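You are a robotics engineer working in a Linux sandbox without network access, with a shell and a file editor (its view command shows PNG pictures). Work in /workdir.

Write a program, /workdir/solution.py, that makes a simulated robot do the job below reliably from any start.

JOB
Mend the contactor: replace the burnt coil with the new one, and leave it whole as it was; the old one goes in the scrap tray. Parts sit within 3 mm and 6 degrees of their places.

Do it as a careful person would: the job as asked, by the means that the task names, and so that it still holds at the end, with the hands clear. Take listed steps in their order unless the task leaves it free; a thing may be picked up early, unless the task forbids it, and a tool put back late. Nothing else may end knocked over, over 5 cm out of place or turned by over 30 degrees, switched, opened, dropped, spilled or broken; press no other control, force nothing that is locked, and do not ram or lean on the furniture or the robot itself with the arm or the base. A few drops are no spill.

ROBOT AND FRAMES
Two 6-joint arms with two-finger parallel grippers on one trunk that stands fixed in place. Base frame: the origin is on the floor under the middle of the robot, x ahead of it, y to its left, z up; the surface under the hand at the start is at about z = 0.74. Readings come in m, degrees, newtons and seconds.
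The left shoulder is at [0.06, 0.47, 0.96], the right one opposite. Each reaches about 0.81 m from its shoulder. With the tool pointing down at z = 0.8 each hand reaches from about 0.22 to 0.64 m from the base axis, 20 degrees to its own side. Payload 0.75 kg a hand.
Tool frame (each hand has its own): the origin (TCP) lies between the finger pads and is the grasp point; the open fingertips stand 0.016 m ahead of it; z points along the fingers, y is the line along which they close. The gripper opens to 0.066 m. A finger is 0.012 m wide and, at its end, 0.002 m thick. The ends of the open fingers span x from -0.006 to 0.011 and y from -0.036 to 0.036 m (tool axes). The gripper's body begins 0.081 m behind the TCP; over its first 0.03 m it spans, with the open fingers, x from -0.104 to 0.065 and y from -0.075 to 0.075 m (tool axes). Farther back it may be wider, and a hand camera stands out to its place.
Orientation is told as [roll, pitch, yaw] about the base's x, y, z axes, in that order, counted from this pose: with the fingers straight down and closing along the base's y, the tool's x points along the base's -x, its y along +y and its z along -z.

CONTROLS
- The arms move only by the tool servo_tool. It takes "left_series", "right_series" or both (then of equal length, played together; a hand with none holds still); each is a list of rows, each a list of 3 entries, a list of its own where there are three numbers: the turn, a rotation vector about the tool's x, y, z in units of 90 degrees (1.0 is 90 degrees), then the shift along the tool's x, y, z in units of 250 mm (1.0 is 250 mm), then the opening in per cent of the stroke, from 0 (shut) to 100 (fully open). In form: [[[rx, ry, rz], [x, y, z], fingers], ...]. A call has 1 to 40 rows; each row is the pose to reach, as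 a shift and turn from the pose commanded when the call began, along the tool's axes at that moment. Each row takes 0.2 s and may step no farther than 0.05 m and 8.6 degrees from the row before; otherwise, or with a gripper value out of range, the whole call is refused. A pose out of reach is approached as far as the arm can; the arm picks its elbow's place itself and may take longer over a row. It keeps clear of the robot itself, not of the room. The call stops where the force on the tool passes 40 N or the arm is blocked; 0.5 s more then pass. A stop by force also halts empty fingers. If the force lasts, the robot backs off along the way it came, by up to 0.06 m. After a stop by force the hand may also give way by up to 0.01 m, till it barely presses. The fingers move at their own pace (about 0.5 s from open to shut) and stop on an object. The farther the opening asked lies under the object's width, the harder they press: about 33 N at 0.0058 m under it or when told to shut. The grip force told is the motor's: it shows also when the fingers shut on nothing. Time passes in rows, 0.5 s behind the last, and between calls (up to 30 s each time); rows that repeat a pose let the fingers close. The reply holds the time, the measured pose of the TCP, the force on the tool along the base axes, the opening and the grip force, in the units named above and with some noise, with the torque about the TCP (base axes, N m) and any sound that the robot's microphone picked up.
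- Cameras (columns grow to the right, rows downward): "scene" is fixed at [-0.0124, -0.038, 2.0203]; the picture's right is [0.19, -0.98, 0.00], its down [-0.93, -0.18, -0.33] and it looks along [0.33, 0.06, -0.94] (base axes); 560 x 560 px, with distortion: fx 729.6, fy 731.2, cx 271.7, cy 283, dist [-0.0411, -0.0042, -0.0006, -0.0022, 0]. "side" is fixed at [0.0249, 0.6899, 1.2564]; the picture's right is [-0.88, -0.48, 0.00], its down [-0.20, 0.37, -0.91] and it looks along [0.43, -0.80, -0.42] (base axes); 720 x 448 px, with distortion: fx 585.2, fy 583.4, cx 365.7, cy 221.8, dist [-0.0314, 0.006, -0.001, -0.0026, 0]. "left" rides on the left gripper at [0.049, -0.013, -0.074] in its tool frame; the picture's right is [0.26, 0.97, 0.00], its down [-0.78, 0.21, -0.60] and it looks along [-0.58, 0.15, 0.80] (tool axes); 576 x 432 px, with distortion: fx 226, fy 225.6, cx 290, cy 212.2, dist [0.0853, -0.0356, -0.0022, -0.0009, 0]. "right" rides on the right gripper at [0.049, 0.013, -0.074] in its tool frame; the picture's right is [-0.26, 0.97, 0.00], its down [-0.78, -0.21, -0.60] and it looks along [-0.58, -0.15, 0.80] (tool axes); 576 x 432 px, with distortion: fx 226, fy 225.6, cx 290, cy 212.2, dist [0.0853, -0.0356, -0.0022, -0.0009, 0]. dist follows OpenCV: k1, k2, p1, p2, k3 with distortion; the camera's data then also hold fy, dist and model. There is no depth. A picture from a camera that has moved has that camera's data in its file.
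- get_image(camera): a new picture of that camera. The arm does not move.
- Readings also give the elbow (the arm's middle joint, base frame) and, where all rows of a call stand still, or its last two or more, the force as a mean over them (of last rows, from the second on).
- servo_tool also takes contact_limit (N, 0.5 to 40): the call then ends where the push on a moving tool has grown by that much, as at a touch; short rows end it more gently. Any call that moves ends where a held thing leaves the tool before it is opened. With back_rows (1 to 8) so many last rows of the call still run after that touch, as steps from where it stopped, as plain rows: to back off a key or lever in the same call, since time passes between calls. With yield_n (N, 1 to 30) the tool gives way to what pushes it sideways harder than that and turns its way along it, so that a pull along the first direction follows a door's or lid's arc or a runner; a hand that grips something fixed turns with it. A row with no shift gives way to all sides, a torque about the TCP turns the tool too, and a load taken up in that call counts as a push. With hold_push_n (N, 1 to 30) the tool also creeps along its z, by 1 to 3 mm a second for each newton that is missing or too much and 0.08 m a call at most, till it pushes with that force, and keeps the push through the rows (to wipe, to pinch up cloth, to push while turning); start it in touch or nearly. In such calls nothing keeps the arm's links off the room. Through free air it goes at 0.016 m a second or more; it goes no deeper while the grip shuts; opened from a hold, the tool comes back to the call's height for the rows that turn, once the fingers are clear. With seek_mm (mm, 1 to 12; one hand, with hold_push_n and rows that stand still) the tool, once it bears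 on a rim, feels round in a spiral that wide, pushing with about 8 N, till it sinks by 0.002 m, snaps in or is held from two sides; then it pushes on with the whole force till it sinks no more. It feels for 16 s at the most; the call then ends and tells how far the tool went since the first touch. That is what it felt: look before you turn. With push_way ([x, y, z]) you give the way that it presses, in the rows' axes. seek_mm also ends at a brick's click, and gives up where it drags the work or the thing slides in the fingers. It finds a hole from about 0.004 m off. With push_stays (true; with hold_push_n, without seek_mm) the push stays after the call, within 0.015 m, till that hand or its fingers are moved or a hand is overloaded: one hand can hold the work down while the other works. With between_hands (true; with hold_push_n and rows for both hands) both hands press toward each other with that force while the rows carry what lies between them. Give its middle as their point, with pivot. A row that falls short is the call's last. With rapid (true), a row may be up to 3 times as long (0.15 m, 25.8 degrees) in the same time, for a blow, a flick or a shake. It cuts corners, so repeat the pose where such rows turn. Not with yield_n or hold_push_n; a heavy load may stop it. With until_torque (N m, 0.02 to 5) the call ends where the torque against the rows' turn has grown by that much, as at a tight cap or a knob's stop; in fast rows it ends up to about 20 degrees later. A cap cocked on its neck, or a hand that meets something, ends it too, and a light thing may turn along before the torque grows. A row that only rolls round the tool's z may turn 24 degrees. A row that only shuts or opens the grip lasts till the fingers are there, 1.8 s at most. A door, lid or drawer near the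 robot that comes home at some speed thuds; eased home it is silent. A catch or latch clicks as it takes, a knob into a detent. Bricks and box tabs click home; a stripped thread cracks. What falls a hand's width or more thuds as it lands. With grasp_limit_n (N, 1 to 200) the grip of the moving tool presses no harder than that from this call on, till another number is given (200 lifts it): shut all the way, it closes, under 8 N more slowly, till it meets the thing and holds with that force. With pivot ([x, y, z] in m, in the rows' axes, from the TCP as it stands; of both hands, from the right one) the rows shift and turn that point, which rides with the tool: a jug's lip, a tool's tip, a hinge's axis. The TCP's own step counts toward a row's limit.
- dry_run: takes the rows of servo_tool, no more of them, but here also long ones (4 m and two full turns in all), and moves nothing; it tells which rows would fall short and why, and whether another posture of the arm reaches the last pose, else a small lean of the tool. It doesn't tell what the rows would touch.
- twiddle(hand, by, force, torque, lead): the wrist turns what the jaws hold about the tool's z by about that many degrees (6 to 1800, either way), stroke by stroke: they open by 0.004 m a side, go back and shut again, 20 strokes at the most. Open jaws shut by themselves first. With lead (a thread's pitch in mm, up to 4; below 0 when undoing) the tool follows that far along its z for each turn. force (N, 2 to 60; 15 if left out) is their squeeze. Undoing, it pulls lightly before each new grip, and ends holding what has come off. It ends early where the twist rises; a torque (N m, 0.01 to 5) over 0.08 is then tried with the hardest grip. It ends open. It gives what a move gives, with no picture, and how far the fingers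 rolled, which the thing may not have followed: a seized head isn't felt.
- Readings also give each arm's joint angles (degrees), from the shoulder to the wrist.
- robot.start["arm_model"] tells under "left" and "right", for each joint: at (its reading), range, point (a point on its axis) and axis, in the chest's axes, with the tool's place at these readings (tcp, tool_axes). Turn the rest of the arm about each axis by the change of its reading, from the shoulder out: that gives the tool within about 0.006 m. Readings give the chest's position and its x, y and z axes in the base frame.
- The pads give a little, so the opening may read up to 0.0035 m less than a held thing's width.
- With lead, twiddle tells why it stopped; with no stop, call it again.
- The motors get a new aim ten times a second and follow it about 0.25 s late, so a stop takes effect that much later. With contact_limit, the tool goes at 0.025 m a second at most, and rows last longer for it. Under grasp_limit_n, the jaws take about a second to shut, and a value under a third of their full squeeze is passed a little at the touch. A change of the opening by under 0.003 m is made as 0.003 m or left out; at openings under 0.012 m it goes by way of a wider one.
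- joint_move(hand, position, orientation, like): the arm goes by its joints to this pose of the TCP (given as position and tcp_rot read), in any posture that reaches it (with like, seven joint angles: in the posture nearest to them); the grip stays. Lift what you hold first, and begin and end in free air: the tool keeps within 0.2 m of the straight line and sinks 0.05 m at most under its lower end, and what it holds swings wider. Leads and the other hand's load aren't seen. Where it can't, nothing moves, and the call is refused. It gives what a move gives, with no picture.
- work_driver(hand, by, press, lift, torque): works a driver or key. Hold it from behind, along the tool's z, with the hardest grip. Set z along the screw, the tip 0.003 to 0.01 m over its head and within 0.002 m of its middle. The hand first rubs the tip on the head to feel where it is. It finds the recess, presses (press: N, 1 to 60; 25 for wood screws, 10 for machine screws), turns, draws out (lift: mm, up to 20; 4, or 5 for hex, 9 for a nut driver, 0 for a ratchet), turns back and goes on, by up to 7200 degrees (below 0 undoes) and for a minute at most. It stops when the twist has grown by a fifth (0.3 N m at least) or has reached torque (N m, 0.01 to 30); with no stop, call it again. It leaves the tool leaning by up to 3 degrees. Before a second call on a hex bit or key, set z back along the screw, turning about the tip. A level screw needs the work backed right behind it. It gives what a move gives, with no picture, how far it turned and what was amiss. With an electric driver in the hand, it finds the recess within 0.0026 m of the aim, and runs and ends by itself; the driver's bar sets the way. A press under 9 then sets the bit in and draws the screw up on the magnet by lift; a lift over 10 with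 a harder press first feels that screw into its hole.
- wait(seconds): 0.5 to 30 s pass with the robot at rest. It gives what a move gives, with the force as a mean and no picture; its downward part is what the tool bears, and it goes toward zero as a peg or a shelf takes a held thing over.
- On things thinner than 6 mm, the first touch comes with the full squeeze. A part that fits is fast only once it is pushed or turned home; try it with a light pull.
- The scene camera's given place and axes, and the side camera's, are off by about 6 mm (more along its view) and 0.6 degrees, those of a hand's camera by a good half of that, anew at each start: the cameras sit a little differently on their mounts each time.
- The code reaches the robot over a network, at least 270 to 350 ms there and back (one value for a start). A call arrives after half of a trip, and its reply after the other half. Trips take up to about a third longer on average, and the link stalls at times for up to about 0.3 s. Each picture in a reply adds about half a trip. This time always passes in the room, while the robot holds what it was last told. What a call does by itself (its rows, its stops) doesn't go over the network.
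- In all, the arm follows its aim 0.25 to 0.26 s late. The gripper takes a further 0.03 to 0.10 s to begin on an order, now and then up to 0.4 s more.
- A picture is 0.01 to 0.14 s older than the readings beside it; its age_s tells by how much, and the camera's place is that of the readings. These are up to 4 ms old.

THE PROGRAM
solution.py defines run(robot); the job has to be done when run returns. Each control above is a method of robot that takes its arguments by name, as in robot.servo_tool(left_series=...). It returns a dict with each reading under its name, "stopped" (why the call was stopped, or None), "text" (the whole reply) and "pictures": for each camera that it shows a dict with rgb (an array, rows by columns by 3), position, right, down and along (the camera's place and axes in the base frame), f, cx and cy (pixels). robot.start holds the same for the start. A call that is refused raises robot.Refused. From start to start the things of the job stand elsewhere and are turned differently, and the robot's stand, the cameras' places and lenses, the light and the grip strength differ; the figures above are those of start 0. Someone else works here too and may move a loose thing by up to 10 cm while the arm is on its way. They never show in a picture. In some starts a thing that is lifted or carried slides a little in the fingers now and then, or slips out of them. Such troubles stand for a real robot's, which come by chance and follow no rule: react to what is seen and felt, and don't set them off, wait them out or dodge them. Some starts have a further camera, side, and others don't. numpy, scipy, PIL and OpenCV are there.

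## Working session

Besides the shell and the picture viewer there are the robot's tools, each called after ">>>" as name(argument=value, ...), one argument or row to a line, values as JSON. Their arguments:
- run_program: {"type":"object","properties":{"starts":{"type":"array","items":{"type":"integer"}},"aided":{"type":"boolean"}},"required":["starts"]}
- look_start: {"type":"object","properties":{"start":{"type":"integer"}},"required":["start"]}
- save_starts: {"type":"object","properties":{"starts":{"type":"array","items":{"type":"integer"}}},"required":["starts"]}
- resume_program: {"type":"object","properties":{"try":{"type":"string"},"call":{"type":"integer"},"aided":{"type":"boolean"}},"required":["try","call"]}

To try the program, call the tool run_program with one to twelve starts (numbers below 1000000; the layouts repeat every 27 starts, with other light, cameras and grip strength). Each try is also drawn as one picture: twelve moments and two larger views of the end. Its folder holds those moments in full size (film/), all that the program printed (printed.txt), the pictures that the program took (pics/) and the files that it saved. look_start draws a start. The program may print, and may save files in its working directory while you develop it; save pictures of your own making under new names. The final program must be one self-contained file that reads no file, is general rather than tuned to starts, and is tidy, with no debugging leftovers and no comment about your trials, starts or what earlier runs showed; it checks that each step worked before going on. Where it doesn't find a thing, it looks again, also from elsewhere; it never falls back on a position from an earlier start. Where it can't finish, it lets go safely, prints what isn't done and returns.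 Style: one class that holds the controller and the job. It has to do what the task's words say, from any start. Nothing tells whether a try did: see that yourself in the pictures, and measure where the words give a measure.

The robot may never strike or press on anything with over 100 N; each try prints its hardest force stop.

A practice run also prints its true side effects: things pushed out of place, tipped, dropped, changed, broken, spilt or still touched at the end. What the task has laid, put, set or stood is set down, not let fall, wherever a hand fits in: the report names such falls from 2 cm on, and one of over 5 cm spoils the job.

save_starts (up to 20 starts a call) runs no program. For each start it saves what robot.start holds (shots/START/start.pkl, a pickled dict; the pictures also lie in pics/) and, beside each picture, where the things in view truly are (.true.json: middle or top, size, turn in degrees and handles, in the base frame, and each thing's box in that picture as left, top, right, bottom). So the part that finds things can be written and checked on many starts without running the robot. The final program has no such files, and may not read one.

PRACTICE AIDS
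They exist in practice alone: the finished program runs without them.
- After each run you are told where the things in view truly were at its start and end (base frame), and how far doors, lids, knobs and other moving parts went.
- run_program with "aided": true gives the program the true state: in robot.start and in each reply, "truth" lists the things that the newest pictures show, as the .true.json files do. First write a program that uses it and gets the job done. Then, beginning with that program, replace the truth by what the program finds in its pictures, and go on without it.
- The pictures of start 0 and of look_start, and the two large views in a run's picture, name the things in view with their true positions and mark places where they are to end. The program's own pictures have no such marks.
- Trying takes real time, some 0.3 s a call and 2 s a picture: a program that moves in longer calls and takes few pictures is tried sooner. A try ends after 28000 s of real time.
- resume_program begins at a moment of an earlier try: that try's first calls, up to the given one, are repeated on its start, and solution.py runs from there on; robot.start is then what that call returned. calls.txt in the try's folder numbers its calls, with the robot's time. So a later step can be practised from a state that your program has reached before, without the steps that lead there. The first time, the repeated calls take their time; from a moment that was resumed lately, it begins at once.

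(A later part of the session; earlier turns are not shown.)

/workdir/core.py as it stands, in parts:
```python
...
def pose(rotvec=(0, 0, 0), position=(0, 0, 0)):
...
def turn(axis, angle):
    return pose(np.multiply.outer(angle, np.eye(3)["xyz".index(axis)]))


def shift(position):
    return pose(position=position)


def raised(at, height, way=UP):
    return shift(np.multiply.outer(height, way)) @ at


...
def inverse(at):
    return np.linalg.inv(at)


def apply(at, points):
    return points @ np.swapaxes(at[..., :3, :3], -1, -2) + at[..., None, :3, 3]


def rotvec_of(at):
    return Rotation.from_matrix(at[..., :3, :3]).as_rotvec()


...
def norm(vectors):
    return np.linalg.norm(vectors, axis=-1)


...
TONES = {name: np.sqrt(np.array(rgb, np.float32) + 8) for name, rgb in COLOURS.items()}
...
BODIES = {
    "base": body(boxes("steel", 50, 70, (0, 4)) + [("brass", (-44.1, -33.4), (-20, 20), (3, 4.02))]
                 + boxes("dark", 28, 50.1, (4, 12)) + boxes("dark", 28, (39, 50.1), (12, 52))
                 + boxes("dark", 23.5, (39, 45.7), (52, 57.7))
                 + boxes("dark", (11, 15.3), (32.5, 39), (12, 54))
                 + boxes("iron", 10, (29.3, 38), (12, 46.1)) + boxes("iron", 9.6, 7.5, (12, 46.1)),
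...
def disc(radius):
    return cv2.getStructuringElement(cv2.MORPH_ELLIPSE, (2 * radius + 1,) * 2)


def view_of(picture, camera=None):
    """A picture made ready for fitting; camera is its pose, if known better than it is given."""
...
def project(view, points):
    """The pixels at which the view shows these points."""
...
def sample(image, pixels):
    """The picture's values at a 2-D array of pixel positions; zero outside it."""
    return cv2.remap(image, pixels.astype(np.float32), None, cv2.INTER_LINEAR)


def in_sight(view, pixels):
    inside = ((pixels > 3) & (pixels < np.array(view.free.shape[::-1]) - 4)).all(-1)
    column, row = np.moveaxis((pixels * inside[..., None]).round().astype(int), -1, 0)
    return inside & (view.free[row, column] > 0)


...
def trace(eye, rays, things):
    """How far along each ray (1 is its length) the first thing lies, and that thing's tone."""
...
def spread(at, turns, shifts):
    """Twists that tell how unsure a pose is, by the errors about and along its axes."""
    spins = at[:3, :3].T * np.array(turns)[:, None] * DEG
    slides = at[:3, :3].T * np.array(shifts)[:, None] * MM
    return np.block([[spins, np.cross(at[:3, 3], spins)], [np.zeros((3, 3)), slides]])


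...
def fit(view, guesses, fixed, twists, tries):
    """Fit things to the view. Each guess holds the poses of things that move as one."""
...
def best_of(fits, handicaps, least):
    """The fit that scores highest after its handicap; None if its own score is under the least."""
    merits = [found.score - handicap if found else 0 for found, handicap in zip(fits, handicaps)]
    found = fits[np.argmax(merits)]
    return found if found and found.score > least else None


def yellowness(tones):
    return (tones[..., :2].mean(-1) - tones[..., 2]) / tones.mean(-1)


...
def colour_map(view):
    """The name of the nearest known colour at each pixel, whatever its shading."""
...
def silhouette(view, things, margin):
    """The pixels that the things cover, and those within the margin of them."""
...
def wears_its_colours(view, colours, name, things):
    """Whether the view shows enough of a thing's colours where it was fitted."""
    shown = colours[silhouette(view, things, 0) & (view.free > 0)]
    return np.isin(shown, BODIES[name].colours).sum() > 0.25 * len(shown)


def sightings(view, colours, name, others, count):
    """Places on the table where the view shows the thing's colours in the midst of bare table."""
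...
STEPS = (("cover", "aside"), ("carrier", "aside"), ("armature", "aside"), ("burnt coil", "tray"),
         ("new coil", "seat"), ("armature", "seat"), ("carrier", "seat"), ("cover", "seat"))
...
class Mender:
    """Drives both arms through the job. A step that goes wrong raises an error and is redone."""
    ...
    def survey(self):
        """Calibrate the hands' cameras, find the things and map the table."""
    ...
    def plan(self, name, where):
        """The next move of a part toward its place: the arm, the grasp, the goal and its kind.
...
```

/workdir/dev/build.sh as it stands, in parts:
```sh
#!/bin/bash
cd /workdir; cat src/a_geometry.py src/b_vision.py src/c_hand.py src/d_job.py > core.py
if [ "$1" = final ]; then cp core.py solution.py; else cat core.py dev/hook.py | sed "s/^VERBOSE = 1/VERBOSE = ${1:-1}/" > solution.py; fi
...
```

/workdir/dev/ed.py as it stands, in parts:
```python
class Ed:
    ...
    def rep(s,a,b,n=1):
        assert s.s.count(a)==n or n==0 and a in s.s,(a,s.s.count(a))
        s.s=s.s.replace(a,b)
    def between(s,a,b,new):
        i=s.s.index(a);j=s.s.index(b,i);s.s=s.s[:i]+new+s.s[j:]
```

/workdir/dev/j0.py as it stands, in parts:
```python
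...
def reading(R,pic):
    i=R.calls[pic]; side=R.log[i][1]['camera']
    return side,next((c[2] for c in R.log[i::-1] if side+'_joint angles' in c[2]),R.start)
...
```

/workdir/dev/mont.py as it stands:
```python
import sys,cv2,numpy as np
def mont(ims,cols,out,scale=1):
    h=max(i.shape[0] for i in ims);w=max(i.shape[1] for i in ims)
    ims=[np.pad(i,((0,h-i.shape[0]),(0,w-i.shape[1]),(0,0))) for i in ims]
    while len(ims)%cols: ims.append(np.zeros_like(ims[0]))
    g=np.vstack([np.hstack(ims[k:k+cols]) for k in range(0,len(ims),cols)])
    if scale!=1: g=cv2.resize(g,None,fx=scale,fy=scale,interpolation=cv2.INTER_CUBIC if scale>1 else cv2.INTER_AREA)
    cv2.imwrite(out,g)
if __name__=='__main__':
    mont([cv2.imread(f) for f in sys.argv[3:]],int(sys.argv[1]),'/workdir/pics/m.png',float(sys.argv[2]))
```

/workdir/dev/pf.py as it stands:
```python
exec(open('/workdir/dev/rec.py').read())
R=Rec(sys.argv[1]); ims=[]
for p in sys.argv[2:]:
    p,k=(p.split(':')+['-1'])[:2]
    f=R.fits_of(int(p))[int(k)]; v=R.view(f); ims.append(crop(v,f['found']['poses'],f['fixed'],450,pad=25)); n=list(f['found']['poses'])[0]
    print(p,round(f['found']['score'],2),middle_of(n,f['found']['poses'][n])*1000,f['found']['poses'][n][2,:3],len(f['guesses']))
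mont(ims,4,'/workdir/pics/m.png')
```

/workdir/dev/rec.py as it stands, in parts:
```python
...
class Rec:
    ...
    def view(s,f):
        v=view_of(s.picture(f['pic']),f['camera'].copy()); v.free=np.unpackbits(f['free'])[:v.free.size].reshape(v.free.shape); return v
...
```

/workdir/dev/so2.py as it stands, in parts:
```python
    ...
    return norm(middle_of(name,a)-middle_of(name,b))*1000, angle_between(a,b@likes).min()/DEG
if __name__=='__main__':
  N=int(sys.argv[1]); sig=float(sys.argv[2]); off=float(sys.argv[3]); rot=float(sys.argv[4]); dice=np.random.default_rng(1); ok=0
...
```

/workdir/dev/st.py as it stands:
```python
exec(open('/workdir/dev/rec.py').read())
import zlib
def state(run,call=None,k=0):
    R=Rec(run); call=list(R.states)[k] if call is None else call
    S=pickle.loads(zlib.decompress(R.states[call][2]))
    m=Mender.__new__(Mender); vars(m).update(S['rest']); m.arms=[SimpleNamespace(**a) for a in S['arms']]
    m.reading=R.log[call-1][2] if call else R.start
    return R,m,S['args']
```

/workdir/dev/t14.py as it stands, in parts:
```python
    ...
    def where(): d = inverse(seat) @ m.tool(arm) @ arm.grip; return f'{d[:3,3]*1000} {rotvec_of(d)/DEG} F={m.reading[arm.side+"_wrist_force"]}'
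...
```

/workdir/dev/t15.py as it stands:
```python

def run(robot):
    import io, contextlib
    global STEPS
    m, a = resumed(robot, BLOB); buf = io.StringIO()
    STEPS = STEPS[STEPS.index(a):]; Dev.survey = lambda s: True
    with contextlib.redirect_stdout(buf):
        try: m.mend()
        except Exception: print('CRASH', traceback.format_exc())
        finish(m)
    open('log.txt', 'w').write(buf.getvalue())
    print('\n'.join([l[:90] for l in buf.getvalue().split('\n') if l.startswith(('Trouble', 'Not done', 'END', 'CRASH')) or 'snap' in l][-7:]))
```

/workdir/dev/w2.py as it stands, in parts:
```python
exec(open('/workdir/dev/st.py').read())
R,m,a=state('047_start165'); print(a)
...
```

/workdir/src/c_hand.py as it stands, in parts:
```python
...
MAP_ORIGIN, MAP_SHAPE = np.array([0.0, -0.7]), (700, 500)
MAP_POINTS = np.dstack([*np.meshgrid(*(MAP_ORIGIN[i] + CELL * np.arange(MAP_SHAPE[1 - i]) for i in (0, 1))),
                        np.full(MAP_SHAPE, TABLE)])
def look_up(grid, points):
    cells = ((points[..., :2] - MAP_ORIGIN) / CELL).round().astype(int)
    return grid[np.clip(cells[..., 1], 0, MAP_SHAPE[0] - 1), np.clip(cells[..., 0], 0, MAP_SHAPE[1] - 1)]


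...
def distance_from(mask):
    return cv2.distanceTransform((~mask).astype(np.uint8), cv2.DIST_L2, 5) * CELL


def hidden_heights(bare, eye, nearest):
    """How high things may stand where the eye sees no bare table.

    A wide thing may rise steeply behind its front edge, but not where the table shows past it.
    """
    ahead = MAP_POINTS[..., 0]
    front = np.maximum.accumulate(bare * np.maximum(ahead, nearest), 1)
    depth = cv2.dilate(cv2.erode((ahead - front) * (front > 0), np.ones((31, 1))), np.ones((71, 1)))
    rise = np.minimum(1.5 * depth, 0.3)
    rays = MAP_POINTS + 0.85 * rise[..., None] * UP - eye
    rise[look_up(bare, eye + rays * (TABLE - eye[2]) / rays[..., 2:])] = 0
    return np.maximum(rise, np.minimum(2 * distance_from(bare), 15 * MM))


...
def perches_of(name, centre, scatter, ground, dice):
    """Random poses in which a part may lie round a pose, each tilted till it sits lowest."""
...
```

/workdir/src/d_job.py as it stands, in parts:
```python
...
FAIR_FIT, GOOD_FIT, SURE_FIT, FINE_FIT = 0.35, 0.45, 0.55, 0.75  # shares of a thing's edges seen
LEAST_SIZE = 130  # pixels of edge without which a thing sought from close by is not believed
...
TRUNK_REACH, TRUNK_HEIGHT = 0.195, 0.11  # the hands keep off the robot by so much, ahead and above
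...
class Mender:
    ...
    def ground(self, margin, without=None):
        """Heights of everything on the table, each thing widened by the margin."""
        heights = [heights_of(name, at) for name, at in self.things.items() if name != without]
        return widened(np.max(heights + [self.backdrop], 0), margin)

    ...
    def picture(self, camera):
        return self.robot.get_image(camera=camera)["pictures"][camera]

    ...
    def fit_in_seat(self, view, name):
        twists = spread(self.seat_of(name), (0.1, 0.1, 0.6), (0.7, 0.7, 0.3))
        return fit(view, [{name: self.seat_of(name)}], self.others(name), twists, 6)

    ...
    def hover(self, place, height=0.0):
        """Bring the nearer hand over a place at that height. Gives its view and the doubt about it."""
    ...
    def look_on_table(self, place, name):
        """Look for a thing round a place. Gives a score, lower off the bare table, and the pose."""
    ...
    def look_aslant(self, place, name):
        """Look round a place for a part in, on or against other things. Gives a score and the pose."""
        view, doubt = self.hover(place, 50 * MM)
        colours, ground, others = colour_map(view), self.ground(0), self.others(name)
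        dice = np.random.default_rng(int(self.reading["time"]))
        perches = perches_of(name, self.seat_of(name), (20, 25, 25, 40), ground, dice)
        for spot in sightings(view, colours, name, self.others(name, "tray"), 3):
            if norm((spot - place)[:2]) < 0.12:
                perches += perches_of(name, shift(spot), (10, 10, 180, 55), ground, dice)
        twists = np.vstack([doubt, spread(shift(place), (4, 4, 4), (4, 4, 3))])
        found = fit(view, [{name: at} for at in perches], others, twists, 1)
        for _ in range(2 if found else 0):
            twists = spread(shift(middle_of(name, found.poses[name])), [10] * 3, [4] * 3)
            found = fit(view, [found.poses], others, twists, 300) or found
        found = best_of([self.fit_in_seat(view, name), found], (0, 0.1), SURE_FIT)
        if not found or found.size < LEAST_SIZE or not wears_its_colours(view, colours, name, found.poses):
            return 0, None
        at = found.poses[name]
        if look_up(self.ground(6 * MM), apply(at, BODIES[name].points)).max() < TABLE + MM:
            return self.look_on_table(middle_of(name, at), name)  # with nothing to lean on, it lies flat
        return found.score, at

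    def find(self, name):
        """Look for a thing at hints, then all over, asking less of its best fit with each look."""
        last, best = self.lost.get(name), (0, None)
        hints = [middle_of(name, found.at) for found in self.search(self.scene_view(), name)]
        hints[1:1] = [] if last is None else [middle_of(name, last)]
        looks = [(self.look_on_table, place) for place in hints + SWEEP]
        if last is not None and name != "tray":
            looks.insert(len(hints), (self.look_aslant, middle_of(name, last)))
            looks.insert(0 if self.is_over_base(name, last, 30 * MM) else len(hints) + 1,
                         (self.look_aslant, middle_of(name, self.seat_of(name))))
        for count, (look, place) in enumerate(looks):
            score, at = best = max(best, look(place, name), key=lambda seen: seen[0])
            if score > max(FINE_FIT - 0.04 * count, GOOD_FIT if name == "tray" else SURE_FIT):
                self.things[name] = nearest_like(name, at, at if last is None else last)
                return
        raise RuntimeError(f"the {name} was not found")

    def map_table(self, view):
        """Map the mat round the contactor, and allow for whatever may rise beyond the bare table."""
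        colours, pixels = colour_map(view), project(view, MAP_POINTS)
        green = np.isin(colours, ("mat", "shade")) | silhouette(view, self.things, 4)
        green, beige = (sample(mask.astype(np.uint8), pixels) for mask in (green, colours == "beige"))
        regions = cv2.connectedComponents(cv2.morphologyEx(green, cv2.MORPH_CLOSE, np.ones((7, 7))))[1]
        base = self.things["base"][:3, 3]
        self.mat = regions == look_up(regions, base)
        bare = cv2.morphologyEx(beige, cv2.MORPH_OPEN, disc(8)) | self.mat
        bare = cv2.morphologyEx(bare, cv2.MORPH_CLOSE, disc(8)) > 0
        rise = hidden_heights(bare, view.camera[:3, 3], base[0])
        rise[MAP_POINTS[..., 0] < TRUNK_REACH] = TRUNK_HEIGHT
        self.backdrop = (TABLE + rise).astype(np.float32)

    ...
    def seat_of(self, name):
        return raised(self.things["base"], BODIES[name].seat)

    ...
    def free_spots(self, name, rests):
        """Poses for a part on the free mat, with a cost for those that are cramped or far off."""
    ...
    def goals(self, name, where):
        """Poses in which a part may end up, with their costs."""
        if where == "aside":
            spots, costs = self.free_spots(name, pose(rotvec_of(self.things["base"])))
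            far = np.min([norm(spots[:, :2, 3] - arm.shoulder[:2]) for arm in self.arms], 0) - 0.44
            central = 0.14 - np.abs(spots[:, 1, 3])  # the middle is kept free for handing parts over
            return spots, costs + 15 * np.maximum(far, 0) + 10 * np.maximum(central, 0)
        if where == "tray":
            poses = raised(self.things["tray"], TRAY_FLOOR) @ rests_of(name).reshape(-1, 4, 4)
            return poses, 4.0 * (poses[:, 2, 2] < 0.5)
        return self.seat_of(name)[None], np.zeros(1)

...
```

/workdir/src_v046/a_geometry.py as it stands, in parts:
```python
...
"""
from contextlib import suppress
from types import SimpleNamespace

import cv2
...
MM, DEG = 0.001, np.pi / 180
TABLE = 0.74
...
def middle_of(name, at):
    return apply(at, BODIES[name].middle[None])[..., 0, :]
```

View /workdir/pics/m.png

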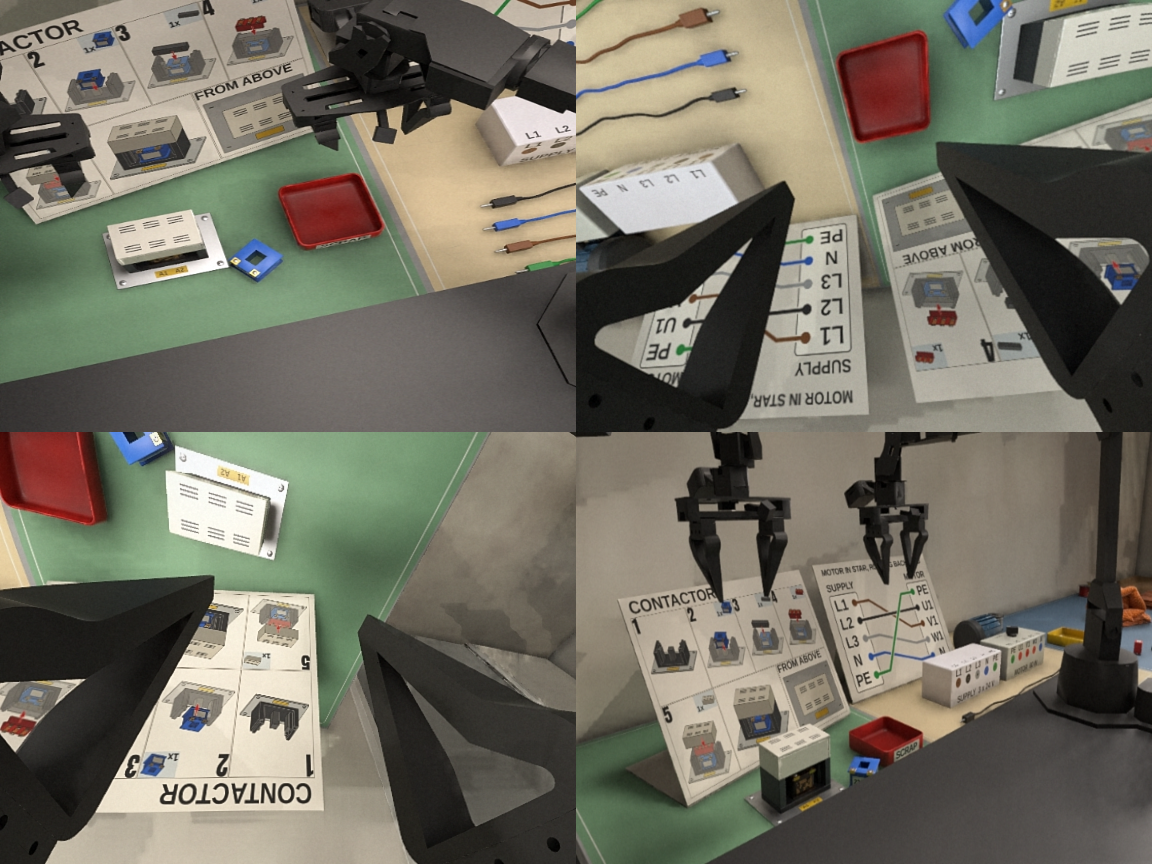

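```bash
cd /workdir; cat > dev/w4.py <<'E'
exec(open('/workdir/dev/rec.py').read())
import os, collections
out=collections.defaultdict(list)
def votes(view, guess, others):
    eye=view.camera[:3,3]; v=0
    for name, at in guess.items():
        marks = apply(at, BODIES[name].marks)
        if not len(marks): continue
        pixels = project(view, marks)
        seen = in_sight(view, pixels) & (trace(eye, marks - eye, {**others, **guess})[0] > 0.997)
        column, row = pixels[seen].round().astype(int).T
        limit = (yellowness(TONES["brass"]) + yellowness(BODIES[name].tones[0, 0])) / 2
        v += np.where(yellowness(view.tone[row, column]) > limit, 0.7, -0.3).sum()
    return v
for d in sorted(glob.glob('runs/04[0127]_*')):
    if not os.path.exists(d+'/record.pkl'): continue
    R=Rec(d.split('/')[1]); done=collections.Counter()
    for f in R.fits:
        g=f['guesses'][0]
        if 'base' not in g or not f['found'] or f['found']['score']<.55 or f['pic']<1 or len(f['guesses'])>1: continue
        if R.log[R.calls[f['pic']]][1]['camera']=='scene': continue
        side=R.log[R.calls[f['pic']]][1]['camera']
        if R.log[R.calls[f['pic']]][2][side+'_grip_width']<.06: continue
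        key=tuple(sorted(g))
        if done[key]>=1: continue
        if any(norm((at-g['base'])[:2,3])<.01 for at in f['fixed'].values()): continue
        done[key]+=1
        v=R.view(f); v.camera=g['base']@inverse(f['found']['poses']['base'])@v.camera
        order=['burnt coil','armature','carrier','cover']
        names=[n for n in order if n in g or n=='burnt coil' and 'new coil' in g]
        cases=[]
        if names and names[-1] in g: cases.append((names[-1],True))
        if len(names)<4: cases.append((order[len(names)],False))
        for name,there in cases:
            seat=raised(g['base'],BODIES[name].seat); others={k:a for k,a in {**f['fixed'],**g}.items() if k!=name}
            r=fit(v,[{name:seat}],others,spread(seat,(0.1,0.1,0.6),(0.7,0.7,0.3)),6)
            if r: out[name,there].append((r.score,r.size,votes(v,r.poses,others),wears_its_colours(v,colour_map(v),name,r.poses)))
for k,v in sorted(out.items()):
    v=np.array(v,float); print(k,len(v),'score',np.percentile(v[:,0],[0,10,50,90,100]),'votes',np.percentile(v[:,2],[0,10,50,90,100]),'wears',v[:,3].mean())
E
time python3 dev/w4.py; python3 dev/pf.py 047_start174 16:-1 21:-2 21:-1 16:-2
```

```text
16 0.51 [444.01 197.91 768.02] [-0.  0.  1.] 1
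21 0.73 [368.08 208.23 782.44] [ 0.04 -0.    1.  ] 1
21 0.46 [444.18 198.02 768.02] [-0.  0.  1.] 1
16 0.42 [369.62 217.58 793.22] [ 0.94  0.14 -0.3 ] 1Traceback (most recent call last):
  File "/workdir/dev/w4.py", line 23, in <module>
    if R.log[R.calls[f['pic']]][2][side+'_grip_width']<.06: continue
       ~~~~~~~~~~~~~~~~~~~~~~~~~~~^^^^^^^^^^^^^^^^^^^^
KeyError: 'left_grip_width'

real	0m0.436s
user	0m0.603s
sys	0m0.032s
```

View /workdir/pics/m.png

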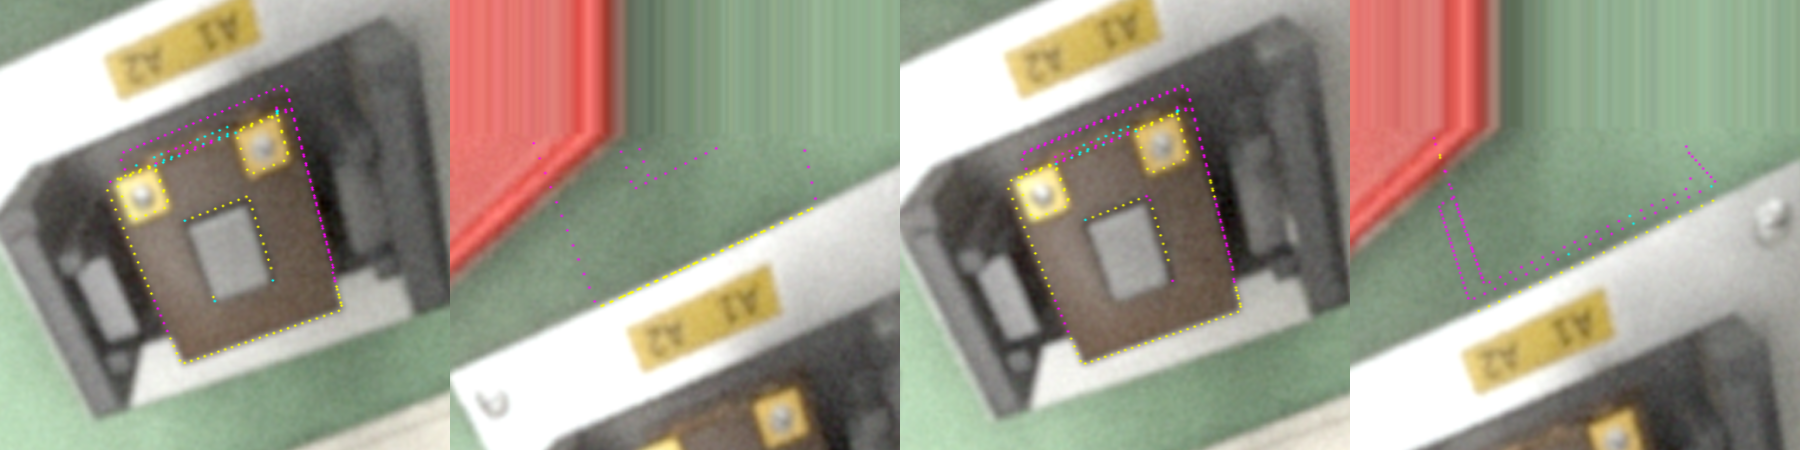

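```bash
cd /workdir; sed -i "s/R.log\[R.calls\[f\['pic'\]\]\]\[2\]\[side+'_grip_width'\]/[c for c in R.log[:R.calls[f['pic']]] if c[0]!='get_image'][-1][2][side+'_grip_width']/" dev/w4.py; time python3 dev/w4.py
```

```text
('armature', False) 49 score [0.11 0.23 0.31 0.35 0.39] votes [0. 0. 0. 0. 0.] wears 1.0
('armature', True) 49 score [0.63 0.71 0.79 0.87 0.98] votes [0. 0. 0. 0. 0.] wears 1.0
('burnt coil', False) 6 score [0.03 0.03 0.08 0.56 0.6 ] votes [-9.6 -9.6 -7.6 -1.3  0. ] wears 1.0
('burnt coil', True) 47 score [0.58 0.65 0.7  0.8  0.85] votes [-9.6 -4.6 -0.6  5.4  7.4] wears 1.0
('carrier', False) 49 score [0.09 0.11 0.19 0.23 0.32] votes [0. 0. 0. 0. 0.] wears 0.0
('carrier', True) 48 score [0.66 0.71 0.81 0.89 0.96] votes [0. 0. 0. 0. 0.] wears 0.9791666666666666
('cover', False) 49 score [0.08 0.1  0.14 0.23 0.26] votes [0. 0. 0. 0. 0.] wears 0.12244897959183673
('cover', True) 47 score [0.9  0.92 0.96 0.99 1.  ] votes [0. 0. 0. 0. 0.] wears 1.0
real	1m27.863s
user	1m26.381s
sys	0m1.376s
```

```bash
cd /workdir; python3 - <<'E'
exec(open('/workdir/dev/ed.py').read())
with Ed('src/d_job.py') as e:
    e.rep("""        found = best_of([self.fit_in_seat(view, name), found], (0, 0.1), SURE_FIT)
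        if not found or found.size < LEAST_SIZE or not wears_its_colours(view, colours, name, found.poses):
            return 0, None
        at = found.poses[name]
        if look_up(self.ground(6 * MM), apply(at, BODIES[name].points)).max() < TABLE + MM:
            return self.look_on_table(middle_of(name, at), name)  # with nothing to lean on, it lies flat
        return found.score, at
""", """        seen = [(found.score + bonus, found.poses[name])  # a fit in the seat is seldom a chance match
                for found, bonus in ((self.fit_in_seat(view, name), 0.12), (found, 0))
                if found and found.size > LEAST_SIZE and wears_its_colours(view, colours, name, found.poses)]
        score, at = max(seen, key=itemgetter(0), default=(0, None))
        if score > SURE_FIT and look_up(self.ground(6 * MM), apply(at, BODIES[name].points)).max() < TABLE + MM:
            return self.look_on_table(middle_of(name, at), name)  # with nothing to lean on, it lies flat
        return score, at
""")
    e.rep("key=lambda seen: seen[0])", "key=itemgetter(0))")
    e.rep("""        colours, pixels = colour_map(view), project(view, MAP_POINTS)
        green = np.isin(colours, ("mat", "shade")) | silhouette(view, self.things, 4)
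        green, beige = (sample(mask.astype(np.uint8), pixels) for mask in (green, colours == "beige"))
        regions = cv2.connectedComponents(cv2.morphologyEx(green, cv2.MORPH_CLOSE, np.ones((7, 7))))[1]
        base = self.things["base"][:3, 3]
        self.mat = regions == look_up(regions, base)
        bare = cv2.morphologyEx(beige, cv2.MORPH_OPEN, disc(8)) | self.mat
        bare = cv2.morphologyEx(bare, cv2.MORPH_CLOSE, disc(8)) > 0
        rise = hidden_heights(bare, view.camera[:3, 3], base[0])
        rise[MAP_POINTS[..., 0] < TRUNK_REACH] = TRUNK_HEIGHT
""", """        base, regions = self.things["base"][:3, 3], cv2.connectedComponents(mat_in(view, self.things))[1]
        self.mat = regions == look_up(regions, base)
        bare = cv2.morphologyEx(on_map(view, colour_map(view) == "beige"), cv2.MORPH_OPEN, disc(8))
        bare = cv2.morphologyEx(bare | self.mat, cv2.MORPH_CLOSE, disc(8)) > 0
        beyond = ~in_sight(view, project(view, MAP_POINTS))
        for arm in self.arms:  # past the picture's edge, trust the hands' cameras, less their error
            first = view_of(self.robot.start["pictures"][arm.side])
            self.mat |= beyond & (distance_from(mat_in(first, {}) == 0) > 30 * MM)
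        clutter = np.minimum(2 * distance_from(bare | self.mat), 15 * MM)
        rise = np.maximum(hidden_heights(bare, view.camera[:3, 3], base[0]), clutter)
        rise[MAP_POINTS[..., 0] < TRUNK_REACH] = TRUNK_HEIGHT
""")
with Ed('src/c_hand.py') as e:
    e.rep("    return np.maximum(rise, np.minimum(2 * distance_from(bare), 15 * MM))\n", "    return rise\n")
    e.rep('''def hidden_heights(''', '''def on_map(view, mask):
    """A mask of the view's pixels, laid on the table."""
    return sample(mask.astype(np.uint8), project(view, MAP_POINTS))


def mat_in(view, things):
    """Where the view shows the mat, or one of these things that stand on it."""
    green = np.isin(colour_map(view), ("mat", "shade")) | silhouette(view, things, 4)
    return cv2.morphologyEx(on_map(view, green), cv2.MORPH_CLOSE, np.ones((7, 7)))


def hidden_heights(''')
with Ed('src/a_geometry.py') as e:
    e.rep("from contextlib import suppress\n", "from contextlib import suppress\nfrom operator import itemgetter\n")
E
dev/build.sh 2; awk 'length>108' src/*.py
cat > dev/w5.py <<'E'
exec(open('/workdir/dev/st.py').read())
import os
ims=[]
for d in sorted(glob.glob('runs/04[27]_*')):
    R,m,a=state(d.split('/')[1]); m.robot=SimpleNamespace(start=R.start); m.things.update(m.lost)
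    v=view_of(R.picture(0)); old=m.mat.copy(); m.map_table(v)
    im=np.zeros(MAP_SHAPE+(3,),np.uint8); im[...,2]=np.clip((m.ground(0)-TABLE)/.1*255,0,255); im[old,1]=120; im[m.mat&~old,1]=255; im[old&~m.mat,0]=255
    b=m.things['base'][:3,3]; ys=MAP_POINTS[...,1][m.mat&~old]; ys0=MAP_POINTS[...,1][old]
    print(d,b.round(3),'left edge scene %.3f hand %.3f'%(ys0.max()-b[1],(ys.max() if len(ys) else 0)-b[1]),'right %.3f %.3f'%(ys0.min()-b[1],(ys.min() if len(ys) else 0)-b[1]),len(ys),len(m.goals('cover','aside')[0]))
    im=im.transpose(1,0,2)[::-1,::-1][80:450,50:560].copy(); cv2.putText(im,d[5:],(5,20),0,.6,(255,255,255),2); ims.append(cv2.resize(im,(340,246)))
mont(ims,6,'pics/m.png')
E
python3 dev/w5.py
```

```text
1547 core.py
                if found and found.size > LEAST_SIZE and wears_its_colours(view, colours, name, found.poses)]
        if score > SURE_FIT and look_up(self.ground(6 * MM), apply(at, BODIES[name].points)).max() < TABLE + MM:Traceback (most recent call last):
  File "/workdir/dev/w5.py", line 6, in <module>
    v=view_of(R.picture(0)); old=m.mat.copy(); m.map_table(v)
                                               ~~~~~~~~~~~^^^
  File "<string>", line 1178, in map_table
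KeyError: 'base'
```

View /workdir/pics/m.png

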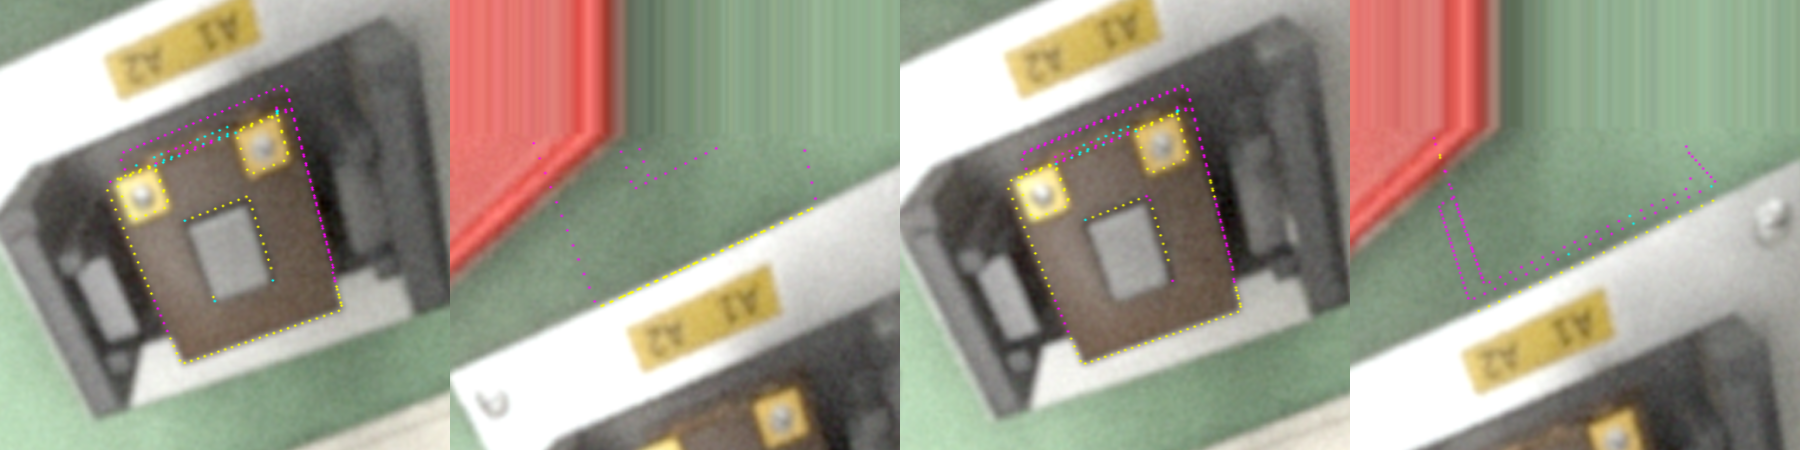

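```bash
cd /workdir; sed -i "s/call=list(R.states)\[k\] if/call=[c for c,v in R.states.items() if v[0]=='advance'][k] if/" dev/st.py; python3 dev/w5.py
```

```text
runs/042_start152 [0.46 0.19 0.74] left edge scene 0.294 hand -0.188 right -0.316 -0.188 0 72
runs/042_start153 [0.49 0.15 0.74] left edge scene 0.290 hand -0.120 right -0.290 -0.202 92 90
runs/042_start154 [0.35 0.05 0.74] left edge scene 0.291 hand -0.049 right -0.289 -0.049 0 77
runs/042_start155 [0.45 0.04 0.74] left edge scene 0.293 hand -0.043 right -0.291 -0.043 0 147
runs/042_start156 [0.46 0.04 0.74] left edge scene 0.289 hand -0.039 right -0.291 -0.039 0 75
runs/042_start157 [0.4  0.05 0.74] left edge scene 0.291 hand -0.051 right -0.289 -0.051 0 139
runs/042_start158 [0.45 0.14 0.74] left edge scene 0.291 hand -0.141 right -0.287 -0.141 0 84
runs/042_start159 [0.5  0.09 0.74] left edge scene 0.292 hand -0.092 right -0.292 -0.092 0 99
runs/042_start160 [0.5  0.15 0.74] left edge scene 0.293 hand -0.153 right -0.319 -0.153 0 111
runs/042_start161 [0.45 0.09 0.74] left edge scene 0.296 hand -0.088 right -0.296 -0.088 0 100
runs/042_start162 [0.44 0.09 0.74] left edge scene 0.285 hand -0.089 right -0.289 -0.089 0 90
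runs/042_start163 [0.51 0.2  0.74] left edge scene 0.290 hand 0.230 right -0.292 0.208 24 121
runs/047_start164 [0.46 0.11 0.74] left edge scene 0.294 hand 0.244 right -0.292 0.222 622 72
runs/047_start165 [ 0.33 -0.    0.74] left edge scene 0.228 hand 0.272 right -0.288 0.186 4431 11
runs/047_start166 [0.46 0.1  0.74] left edge scene 0.290 hand -0.096 right -0.288 -0.096 0 80
runs/047_start167 [0.44 0.04 0.74] left edge scene 0.293 hand 0.285 right -0.295 0.259 345 104
runs/047_start168 [0.34 0.06 0.74] left edge scene 0.293 hand -0.061 right -0.291 -0.061 0 59
runs/047_start169 [0.4  0.15 0.74] left edge scene 0.292 hand 0.342 right -0.292 0.326 112 102
runs/047_start170 [0.41 0.05 0.74] left edge scene 0.290 hand -0.052 right -0.288 -0.052 0 147
runs/047_start171 [0.45 0.09 0.74] left edge scene 0.291 hand -0.093 right -0.305 -0.093 0 108
runs/047_start172 [0.5  0.13 0.74] left edge scene 0.288 hand 0.288 right -0.292 0.210 3058 130
runs/047_start173 [0.5  0.09 0.74] left edge scene 0.291 hand -0.093 right -0.291 -0.093 0 129
runs/047_start174 [0.44 0.2  0.74] left edge scene 0.294 hand 0.260 right -0.290 0.250 25 64
runs/047_start175 [0.55 0.18 0.74] left edge scene 0.289 hand 0.299 right -0.291 0.233 2959 96
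```

View /workdir/pics/m.png

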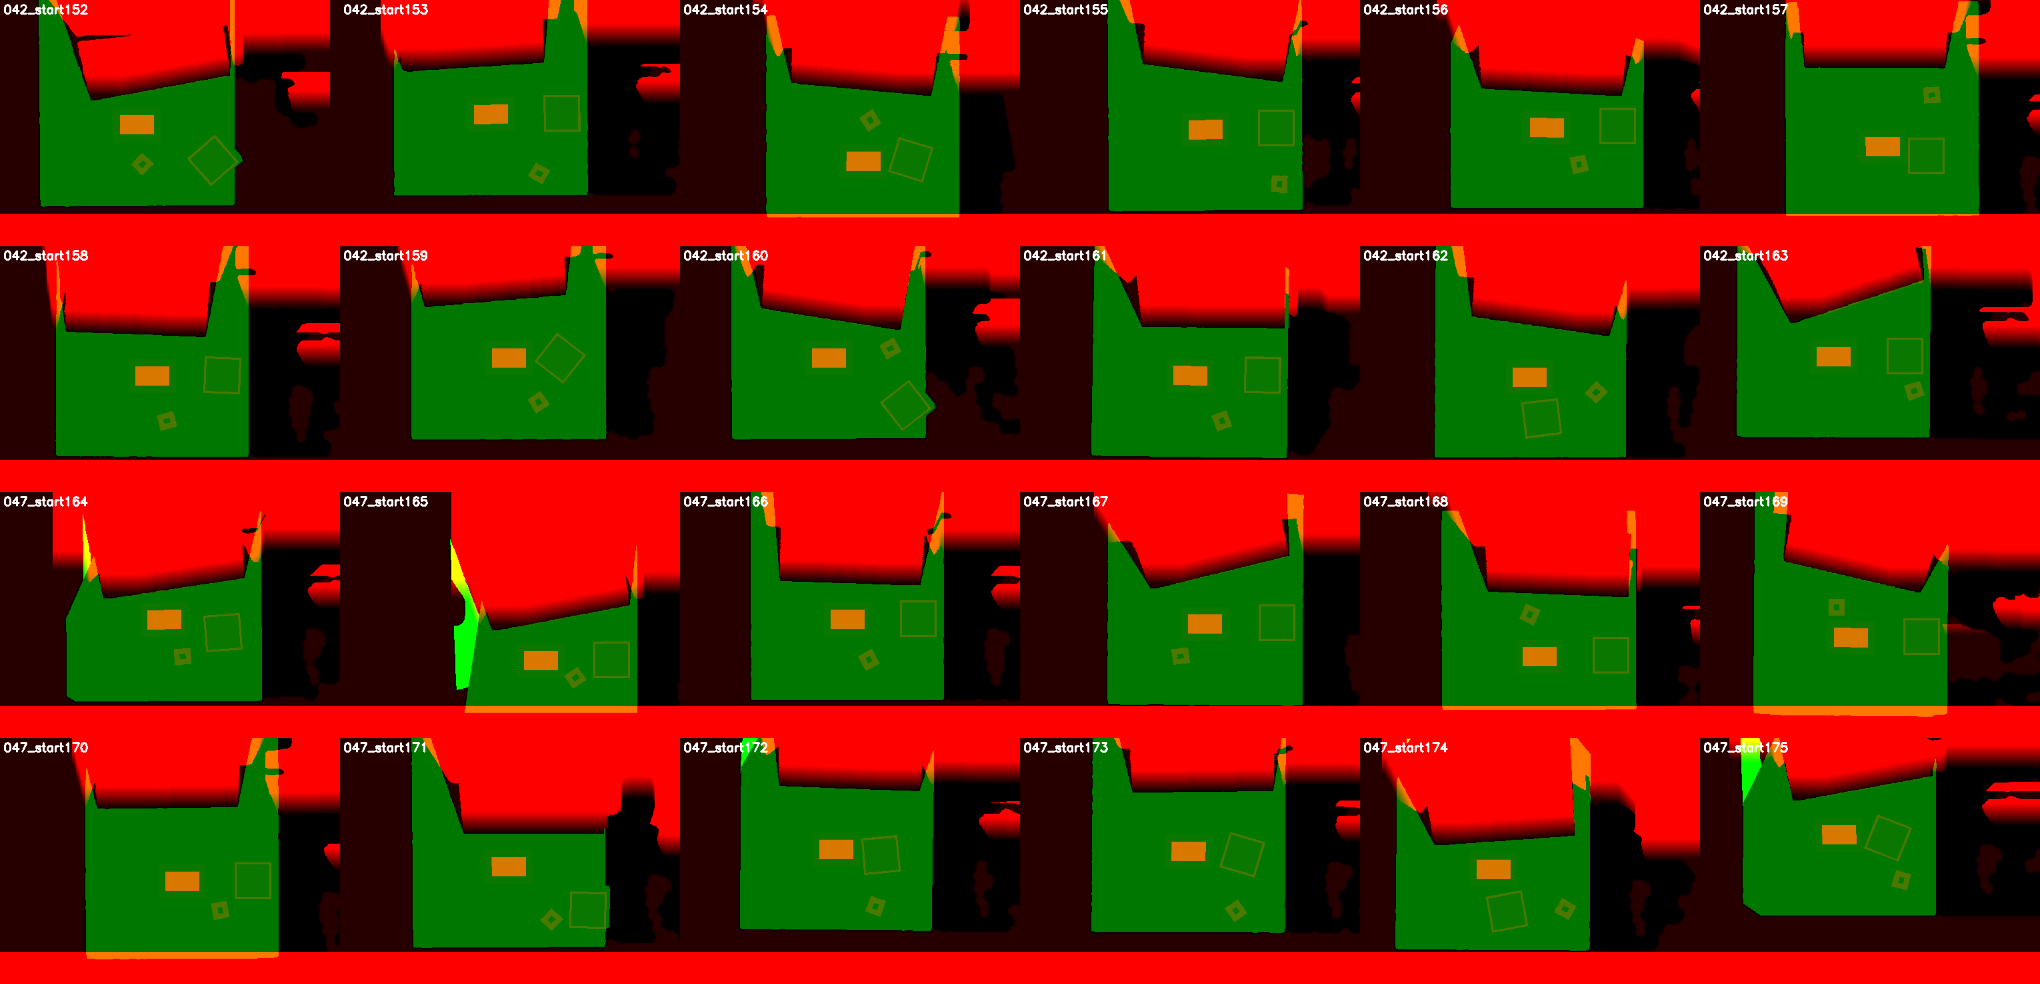

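```bash
cd /workdir; cat > dev/w6.py <<'E'
exec(open('/workdir/dev/st.py').read())
import os
def fresh(run):
    R=Rec(run); m=Mender(SimpleNamespace(start=R.start)); v=view_of(R.picture(0))
    m.scene_view=lambda: v; m.calibrate=lambda *a: None; m.survey(); return R,m
def dry(m):
    out=[]
    for name,where in STEPS:
        for hop in range(4):
            n=len(m.goals(name,where)[0])
            try: arm,g,goal,via=m.plan(name,where)
            except RuntimeError as e: return out+[f'FAIL {e}']
            m.things[name]=goal; out.append(f'{name[:3]}:{arm.side[0]}'+(f'({n}){(goal[:2,3]*100).round().astype(int)}' if via=='aside' else ''))
            if via==where: break
    return out
if __name__=='__main__':
  for d in sorted(x for g in sys.argv[1:] for x in glob.glob('runs/'+g)):
    if not os.path.exists(d+'/record.pkl'): continue
    try: R,m=fresh(d.split('/')[1])
    except Exception as e: print(d,'skip',repr(e)[:50]); continue
    n=len(m.goals('cover','aside')[0])
    print(d,n,' '.join(dry(m)) if n<62 else '',flush=True)
E
time python3 dev/w6.py '047*' '042*' '041*' '040*' '036*' '035*' '033*' '030*' | awk 'NF>2'
```

```text
Still running in the background as job /tmp/bash_jobs.1000/4fb7b70027dc (pid 16744).
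```

```bash
cat /tmp/bash_jobs.1000/4fb7b70027dc/stdout /tmp/bash_jobs.1000/4fb7b70027dc/stderr | cut -c1-220
```

```text
runs/030_start84 22 cov:l(22)[36 18] car:l(46)[28 14] arm:r(25)[ 46 -22] bur:r new:r arm:r car:l cov:l
runs/030_start87 55 cov:l(55)[32 24] car:l(78)[42 22] arm:l(69)[50 26] bur:r new:l(1)[46 12] new:l arm:l car:l cov:l
runs/033_start111 27 cov:l(27)[34 18] car:l(34)[42 22] arm:r(36)[ 46 -22] bur:r new:r arm:r car:l cov:l
runs/033_start138 23 cov:l(23)[30 18] car:l(15)[38 18] arm:r(17)[ 44 -22] bur:r new:r arm:r car:l cov:l
runs/036_start114 54 cov:l(54)[32 22] car:l(86)[42 22] arm:l(71)[50 24] bur:r new:l(1)[46 12] new:l arm:l car:l cov:l
runs/041_start141 50 cov:l(50)[30 22] car:l(93)[40 20] arm:l(76)[48 22] bur:r new:l(1)[48 10] new:l arm:l car:l cov:l
runs/047_start165 11 cov:l(11)[34 16] car:r(14)[ 44 -24] arm:r(13)[ 42 -10] bur:r new:r arm:r car:r cov:l
runs/047_start168 59 cov:l(59)[32 24] car:l(79)[42 22] arm:l(65)[48 28] bur:r new:l arm:l car:l cov:l

real	14m58.220s
user	14m52.550s
sys	0m2.820s
```

```bash
cd /workdir; python3 - <<'E'
exec(open('/workdir/dev/ed.py').read())
with Ed('src/d_job.py') as e:
    e.between("        seen = [(found.score + bonus", "    def find(self, name):", """        seen = [(0, None)]
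        for found, bonus in ((found, 0), (self.fit_in_seat(view, name), 0.12)):  # seldom a chance match
            if found and found.size > LEAST_SIZE and wears_its_colours(view, colours, name, found.poses):
                seen.append((found.score + bonus, found.poses[name]))
        score, at = max(seen, key=itemgetter(0))
        if score > SURE_FIT:
            if look_up(self.ground(6 * MM), apply(at, BODIES[name].points)).max() < TABLE + MM:
                return self.look_on_table(middle_of(name, at), name)  # with nothing to lean on, it lies flat
        return score, at

""")
    e.rep("""            spots, costs = self.free_spots(name, pose(rotvec_of(self.things["base"])))
""", """            axes = pose(rotvec_of(self.things["base"]))
            spots, costs = self.free_spots(name, axes @ turn("z", [0, np.pi / 2]))
            costs += 5 * np.abs(spots[:, :, 0] @ axes[:, 1])  # crosswise only where room is short
""")
E
sed -n '/def look_aslant/,/def map_table/p' src/d_job.py; awk 'length>108' src/*.py; python3 dev/resume.py 047_start174
```

```text
    def look_aslant(self, place, name):
        """Look round a place for a part in, on or against other things. Gives a score and the pose."""
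        view, doubt = self.hover(place, 50 * MM)
        colours, ground, others = colour_map(view), self.ground(0), self.others(name)
        dice = np.random.default_rng(int(self.reading["time"]))
        perches = perches_of(name, self.seat_of(name), (20, 25, 25, 40), ground, dice)
        for spot in sightings(view, colours, name, self.others(name, "tray"), 3):
            if norm((spot - place)[:2]) < 0.12:
                perches += perches_of(name, shift(spot), (10, 10, 180, 55), ground, dice)
        twists = np.vstack([doubt, spread(shift(place), (4, 4, 4), (4, 4, 3))])
        found = fit(view, [{name: at} for at in perches], others, twists, 1)
        for _ in range(2 if found else 0):
            twists = spread(shift(middle_of(name, found.poses[name])), [10] * 3, [4] * 3)
            found = fit(view, [found.poses], others, twists, 300) or found
        seen = [(0, None)]
        for found, bonus in ((found, 0), (self.fit_in_seat(view, name), 0.12)):  # seldom a chance match
            if found and found.size > LEAST_SIZE and wears_its_colours(view, colours, name, found.poses):
                seen.append((found.score + bonus, found.poses[name]))
        score, at = max(seen, key=itemgetter(0))
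        if score > SURE_FIT:
            if look_up(self.ground(6 * MM), apply(at, BODIES[name].points)).max() < TABLE + MM:
                return self.look_on_table(middle_of(name, at), name)  # with nothing to lean on, it lies flat
        return score, at

    def find(self, name):
        """Look for a thing at hints, then all over, asking less of its best fit with each look."""
        last, best = self.lost.get(name), (0, None)
        hints = [middle_of(name, found.at) for found in self.search(self.scene_view(), name)]
        hints[1:1] = [] if last is None else [middle_of(name, last)]
        looks = [(self.look_on_table, place) for place in hints + SWEEP]
        if last is not None and name != "tray":
            looks.insert(len(hints), (self.look_aslant, middle_of(name, last)))
            looks.insert(0 if self.is_over_base(name, last, 30 * MM) else len(hints) + 1,
                         (self.look_aslant, middle_of(name, self.seat_of(name))))
        for count, (look, place) in enumerate(looks):
            score, at = best = max(best, look(place, name), key=itemgetter(0))
            if score > max(FINE_FIT - 0.04 * count, GOOD_FIT if name == "tray" else SURE_FIT):
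                self.things[name] = nearest_like(name, at, at if last is None else last)
                return
        raise RuntimeError(f"the {name} was not found")

    def map_table(self, view):
                return self.look_on_table(middle_of(name, at), name)  # with nothing to lean on, it lies flat
{3: ('advance', 'cover'), 29: ('advance', 'carrier'), 51: ('advance', 'armature'), 72: ('advance', 'burnt coil'), 83: ('recover', ()), 87: ('advance', 'burnt coil'), 126: ('recover', ()), 129: ('advance', 'burnt coil'), 168: ('recover', ()), 171: ('advance', 'burnt coil'), 210: ('recover', ()), 213: ('advance', 'burnt coil'), 252: ('recover', ())}
```

```bash
cd /workdir; python3 - <<'E'
exec(open('/workdir/dev/ed.py').read())
with Ed('src/d_job.py') as e:
    e.between("    def look_aslant(self, place, name):", "    def find(self, name):", '''    def fit_perched(self, view, doubt, place, name):
        """Fit a part in any of the ways in which it may have come to rest on or against other things."""
        ground, others = self.ground(0), self.others(name)
        dice = np.random.default_rng(int(self.reading["time"]))
        perches = perches_of(name, self.seat_of(name), (20, 25, 25, 40), ground, dice)
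        for spot in sightings(view, colour_map(view), name, self.others(name, "tray"), 3):
            if norm((spot - place)[:2]) < 0.12:
                perches += perches_of(name, shift(spot), (10, 10, 180, 55), ground, dice)
        twists = np.vstack([doubt, spread(shift(place), (4, 4, 4), (4, 4, 3))])
        found = fit(view, [{name: at} for at in perches], others, twists, 1)
        for _ in range(2 if found else 0):
            twists = spread(shift(middle_of(name, found.poses[name])), [10] * 3, [4] * 3)
            found = fit(view, [found.poses], others, twists, 300) or found
        return found

    def look_aslant(self, place, name):
        """Look round a place for a part in, on or against other things. Gives a score and the pose."""
        view, doubt = self.hover(place, 50 * MM)
        colours, ground, seen = colour_map(view), self.ground(6 * MM), [(0, None)]
        seated, perched = self.fit_in_seat(view, name), self.fit_perched(view, doubt, place, name)
        for found, bonus in ((seated, 0.12), (perched, 0)):  # a fit in the seat is seldom a chance match
            if found and found.size > LEAST_SIZE and wears_its_colours(view, colours, name, found.poses):
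                seen.append((found.score + bonus, found.poses[name]))
        score, at = max(seen, key=itemgetter(0))
        if score > SURE_FIT and look_up(ground, apply(at, BODIES[name].points)).max() < TABLE + MM:
            return self.look_on_table(middle_of(name, at), name)  # with nothing to lean on, it lies flat
        return score, at

''')
E
awk 'length>108' src/*.py; python3 dev/resume.py 047_start174 87 dev/t15.py 2
```

```text
1555 core.py
```

>>> resume_program(
  try="047_start174",
  call=87,
)

```text
start 174: the program ran to its end; ended at 506 s after 166 calls; force stops 0; side effects: none; picture: runs/048_start174/film.png
truly, at the start (base frame, m): new coil middle [0.332, -0.021, 0.755], turned 150.0 degrees; arc cover middle [0.45, 0.195, 0.809], turned -90.0 degrees; burnt coil middle [0.45, 0.195, 0.767], turned -90.0 degrees; scrap tray top [0.325, 0.156, 0.744], turned 11.0 degrees; scrap tray middle [0.325, 0.156, 0.755], turned 11.0 degrees; brown plug middle [0.335, -0.221, 0.746], turned -90.0 degrees; blue plug middle [0.375, -0.221, 0.746], turned -90.0 degrees; green plug middle [0.295, -0.233, 0.746], turned -90.0 degrees; black plug middle [0.415, -0.233, 0.746], turned -90.0 degrees; leaflet middle [0.632, 0.168, 0.873], turned -85.0 degrees; grey plug middle [0.255, -0.245, 0.746], turned -90.0 degrees
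truly, at the end (base frame, m): new coil middle [0.45, 0.195, 0.767], turned -90.0 degrees; arc cover middle [0.45, 0.195, 0.809], turned -90.0 degrees; burnt coil middle [0.326, 0.156, 0.759], turned -49.0 degrees; scrap tray top [0.325, 0.156, 0.744], turned 11.0 degrees; grey plug middle [0.255, -0.245, 0.746], turned -90.0 degrees; green plug middle [0.295, -0.233, 0.746], turned -90.0 degrees; brown plug middle [0.335, -0.221, 0.746], turned -90.0 degrees; black plug middle [0.415, -0.233, 0.746], turned -90.0 degrees; blue plug middle [0.375, -0.221, 0.746], turned -90.0 degrees; scrap tray middle [0.325, 0.156, 0.755], turned 11.0 degrees; leaflet middle [0.632, 0.168, 0.873], turned -85.0 degrees
  t=496 call 162 HEARD snap STOP None F=[-8.8, 7.8, 23.9] w=0.0
END t 505.9 calls 166 pics 35 cpu 112
```

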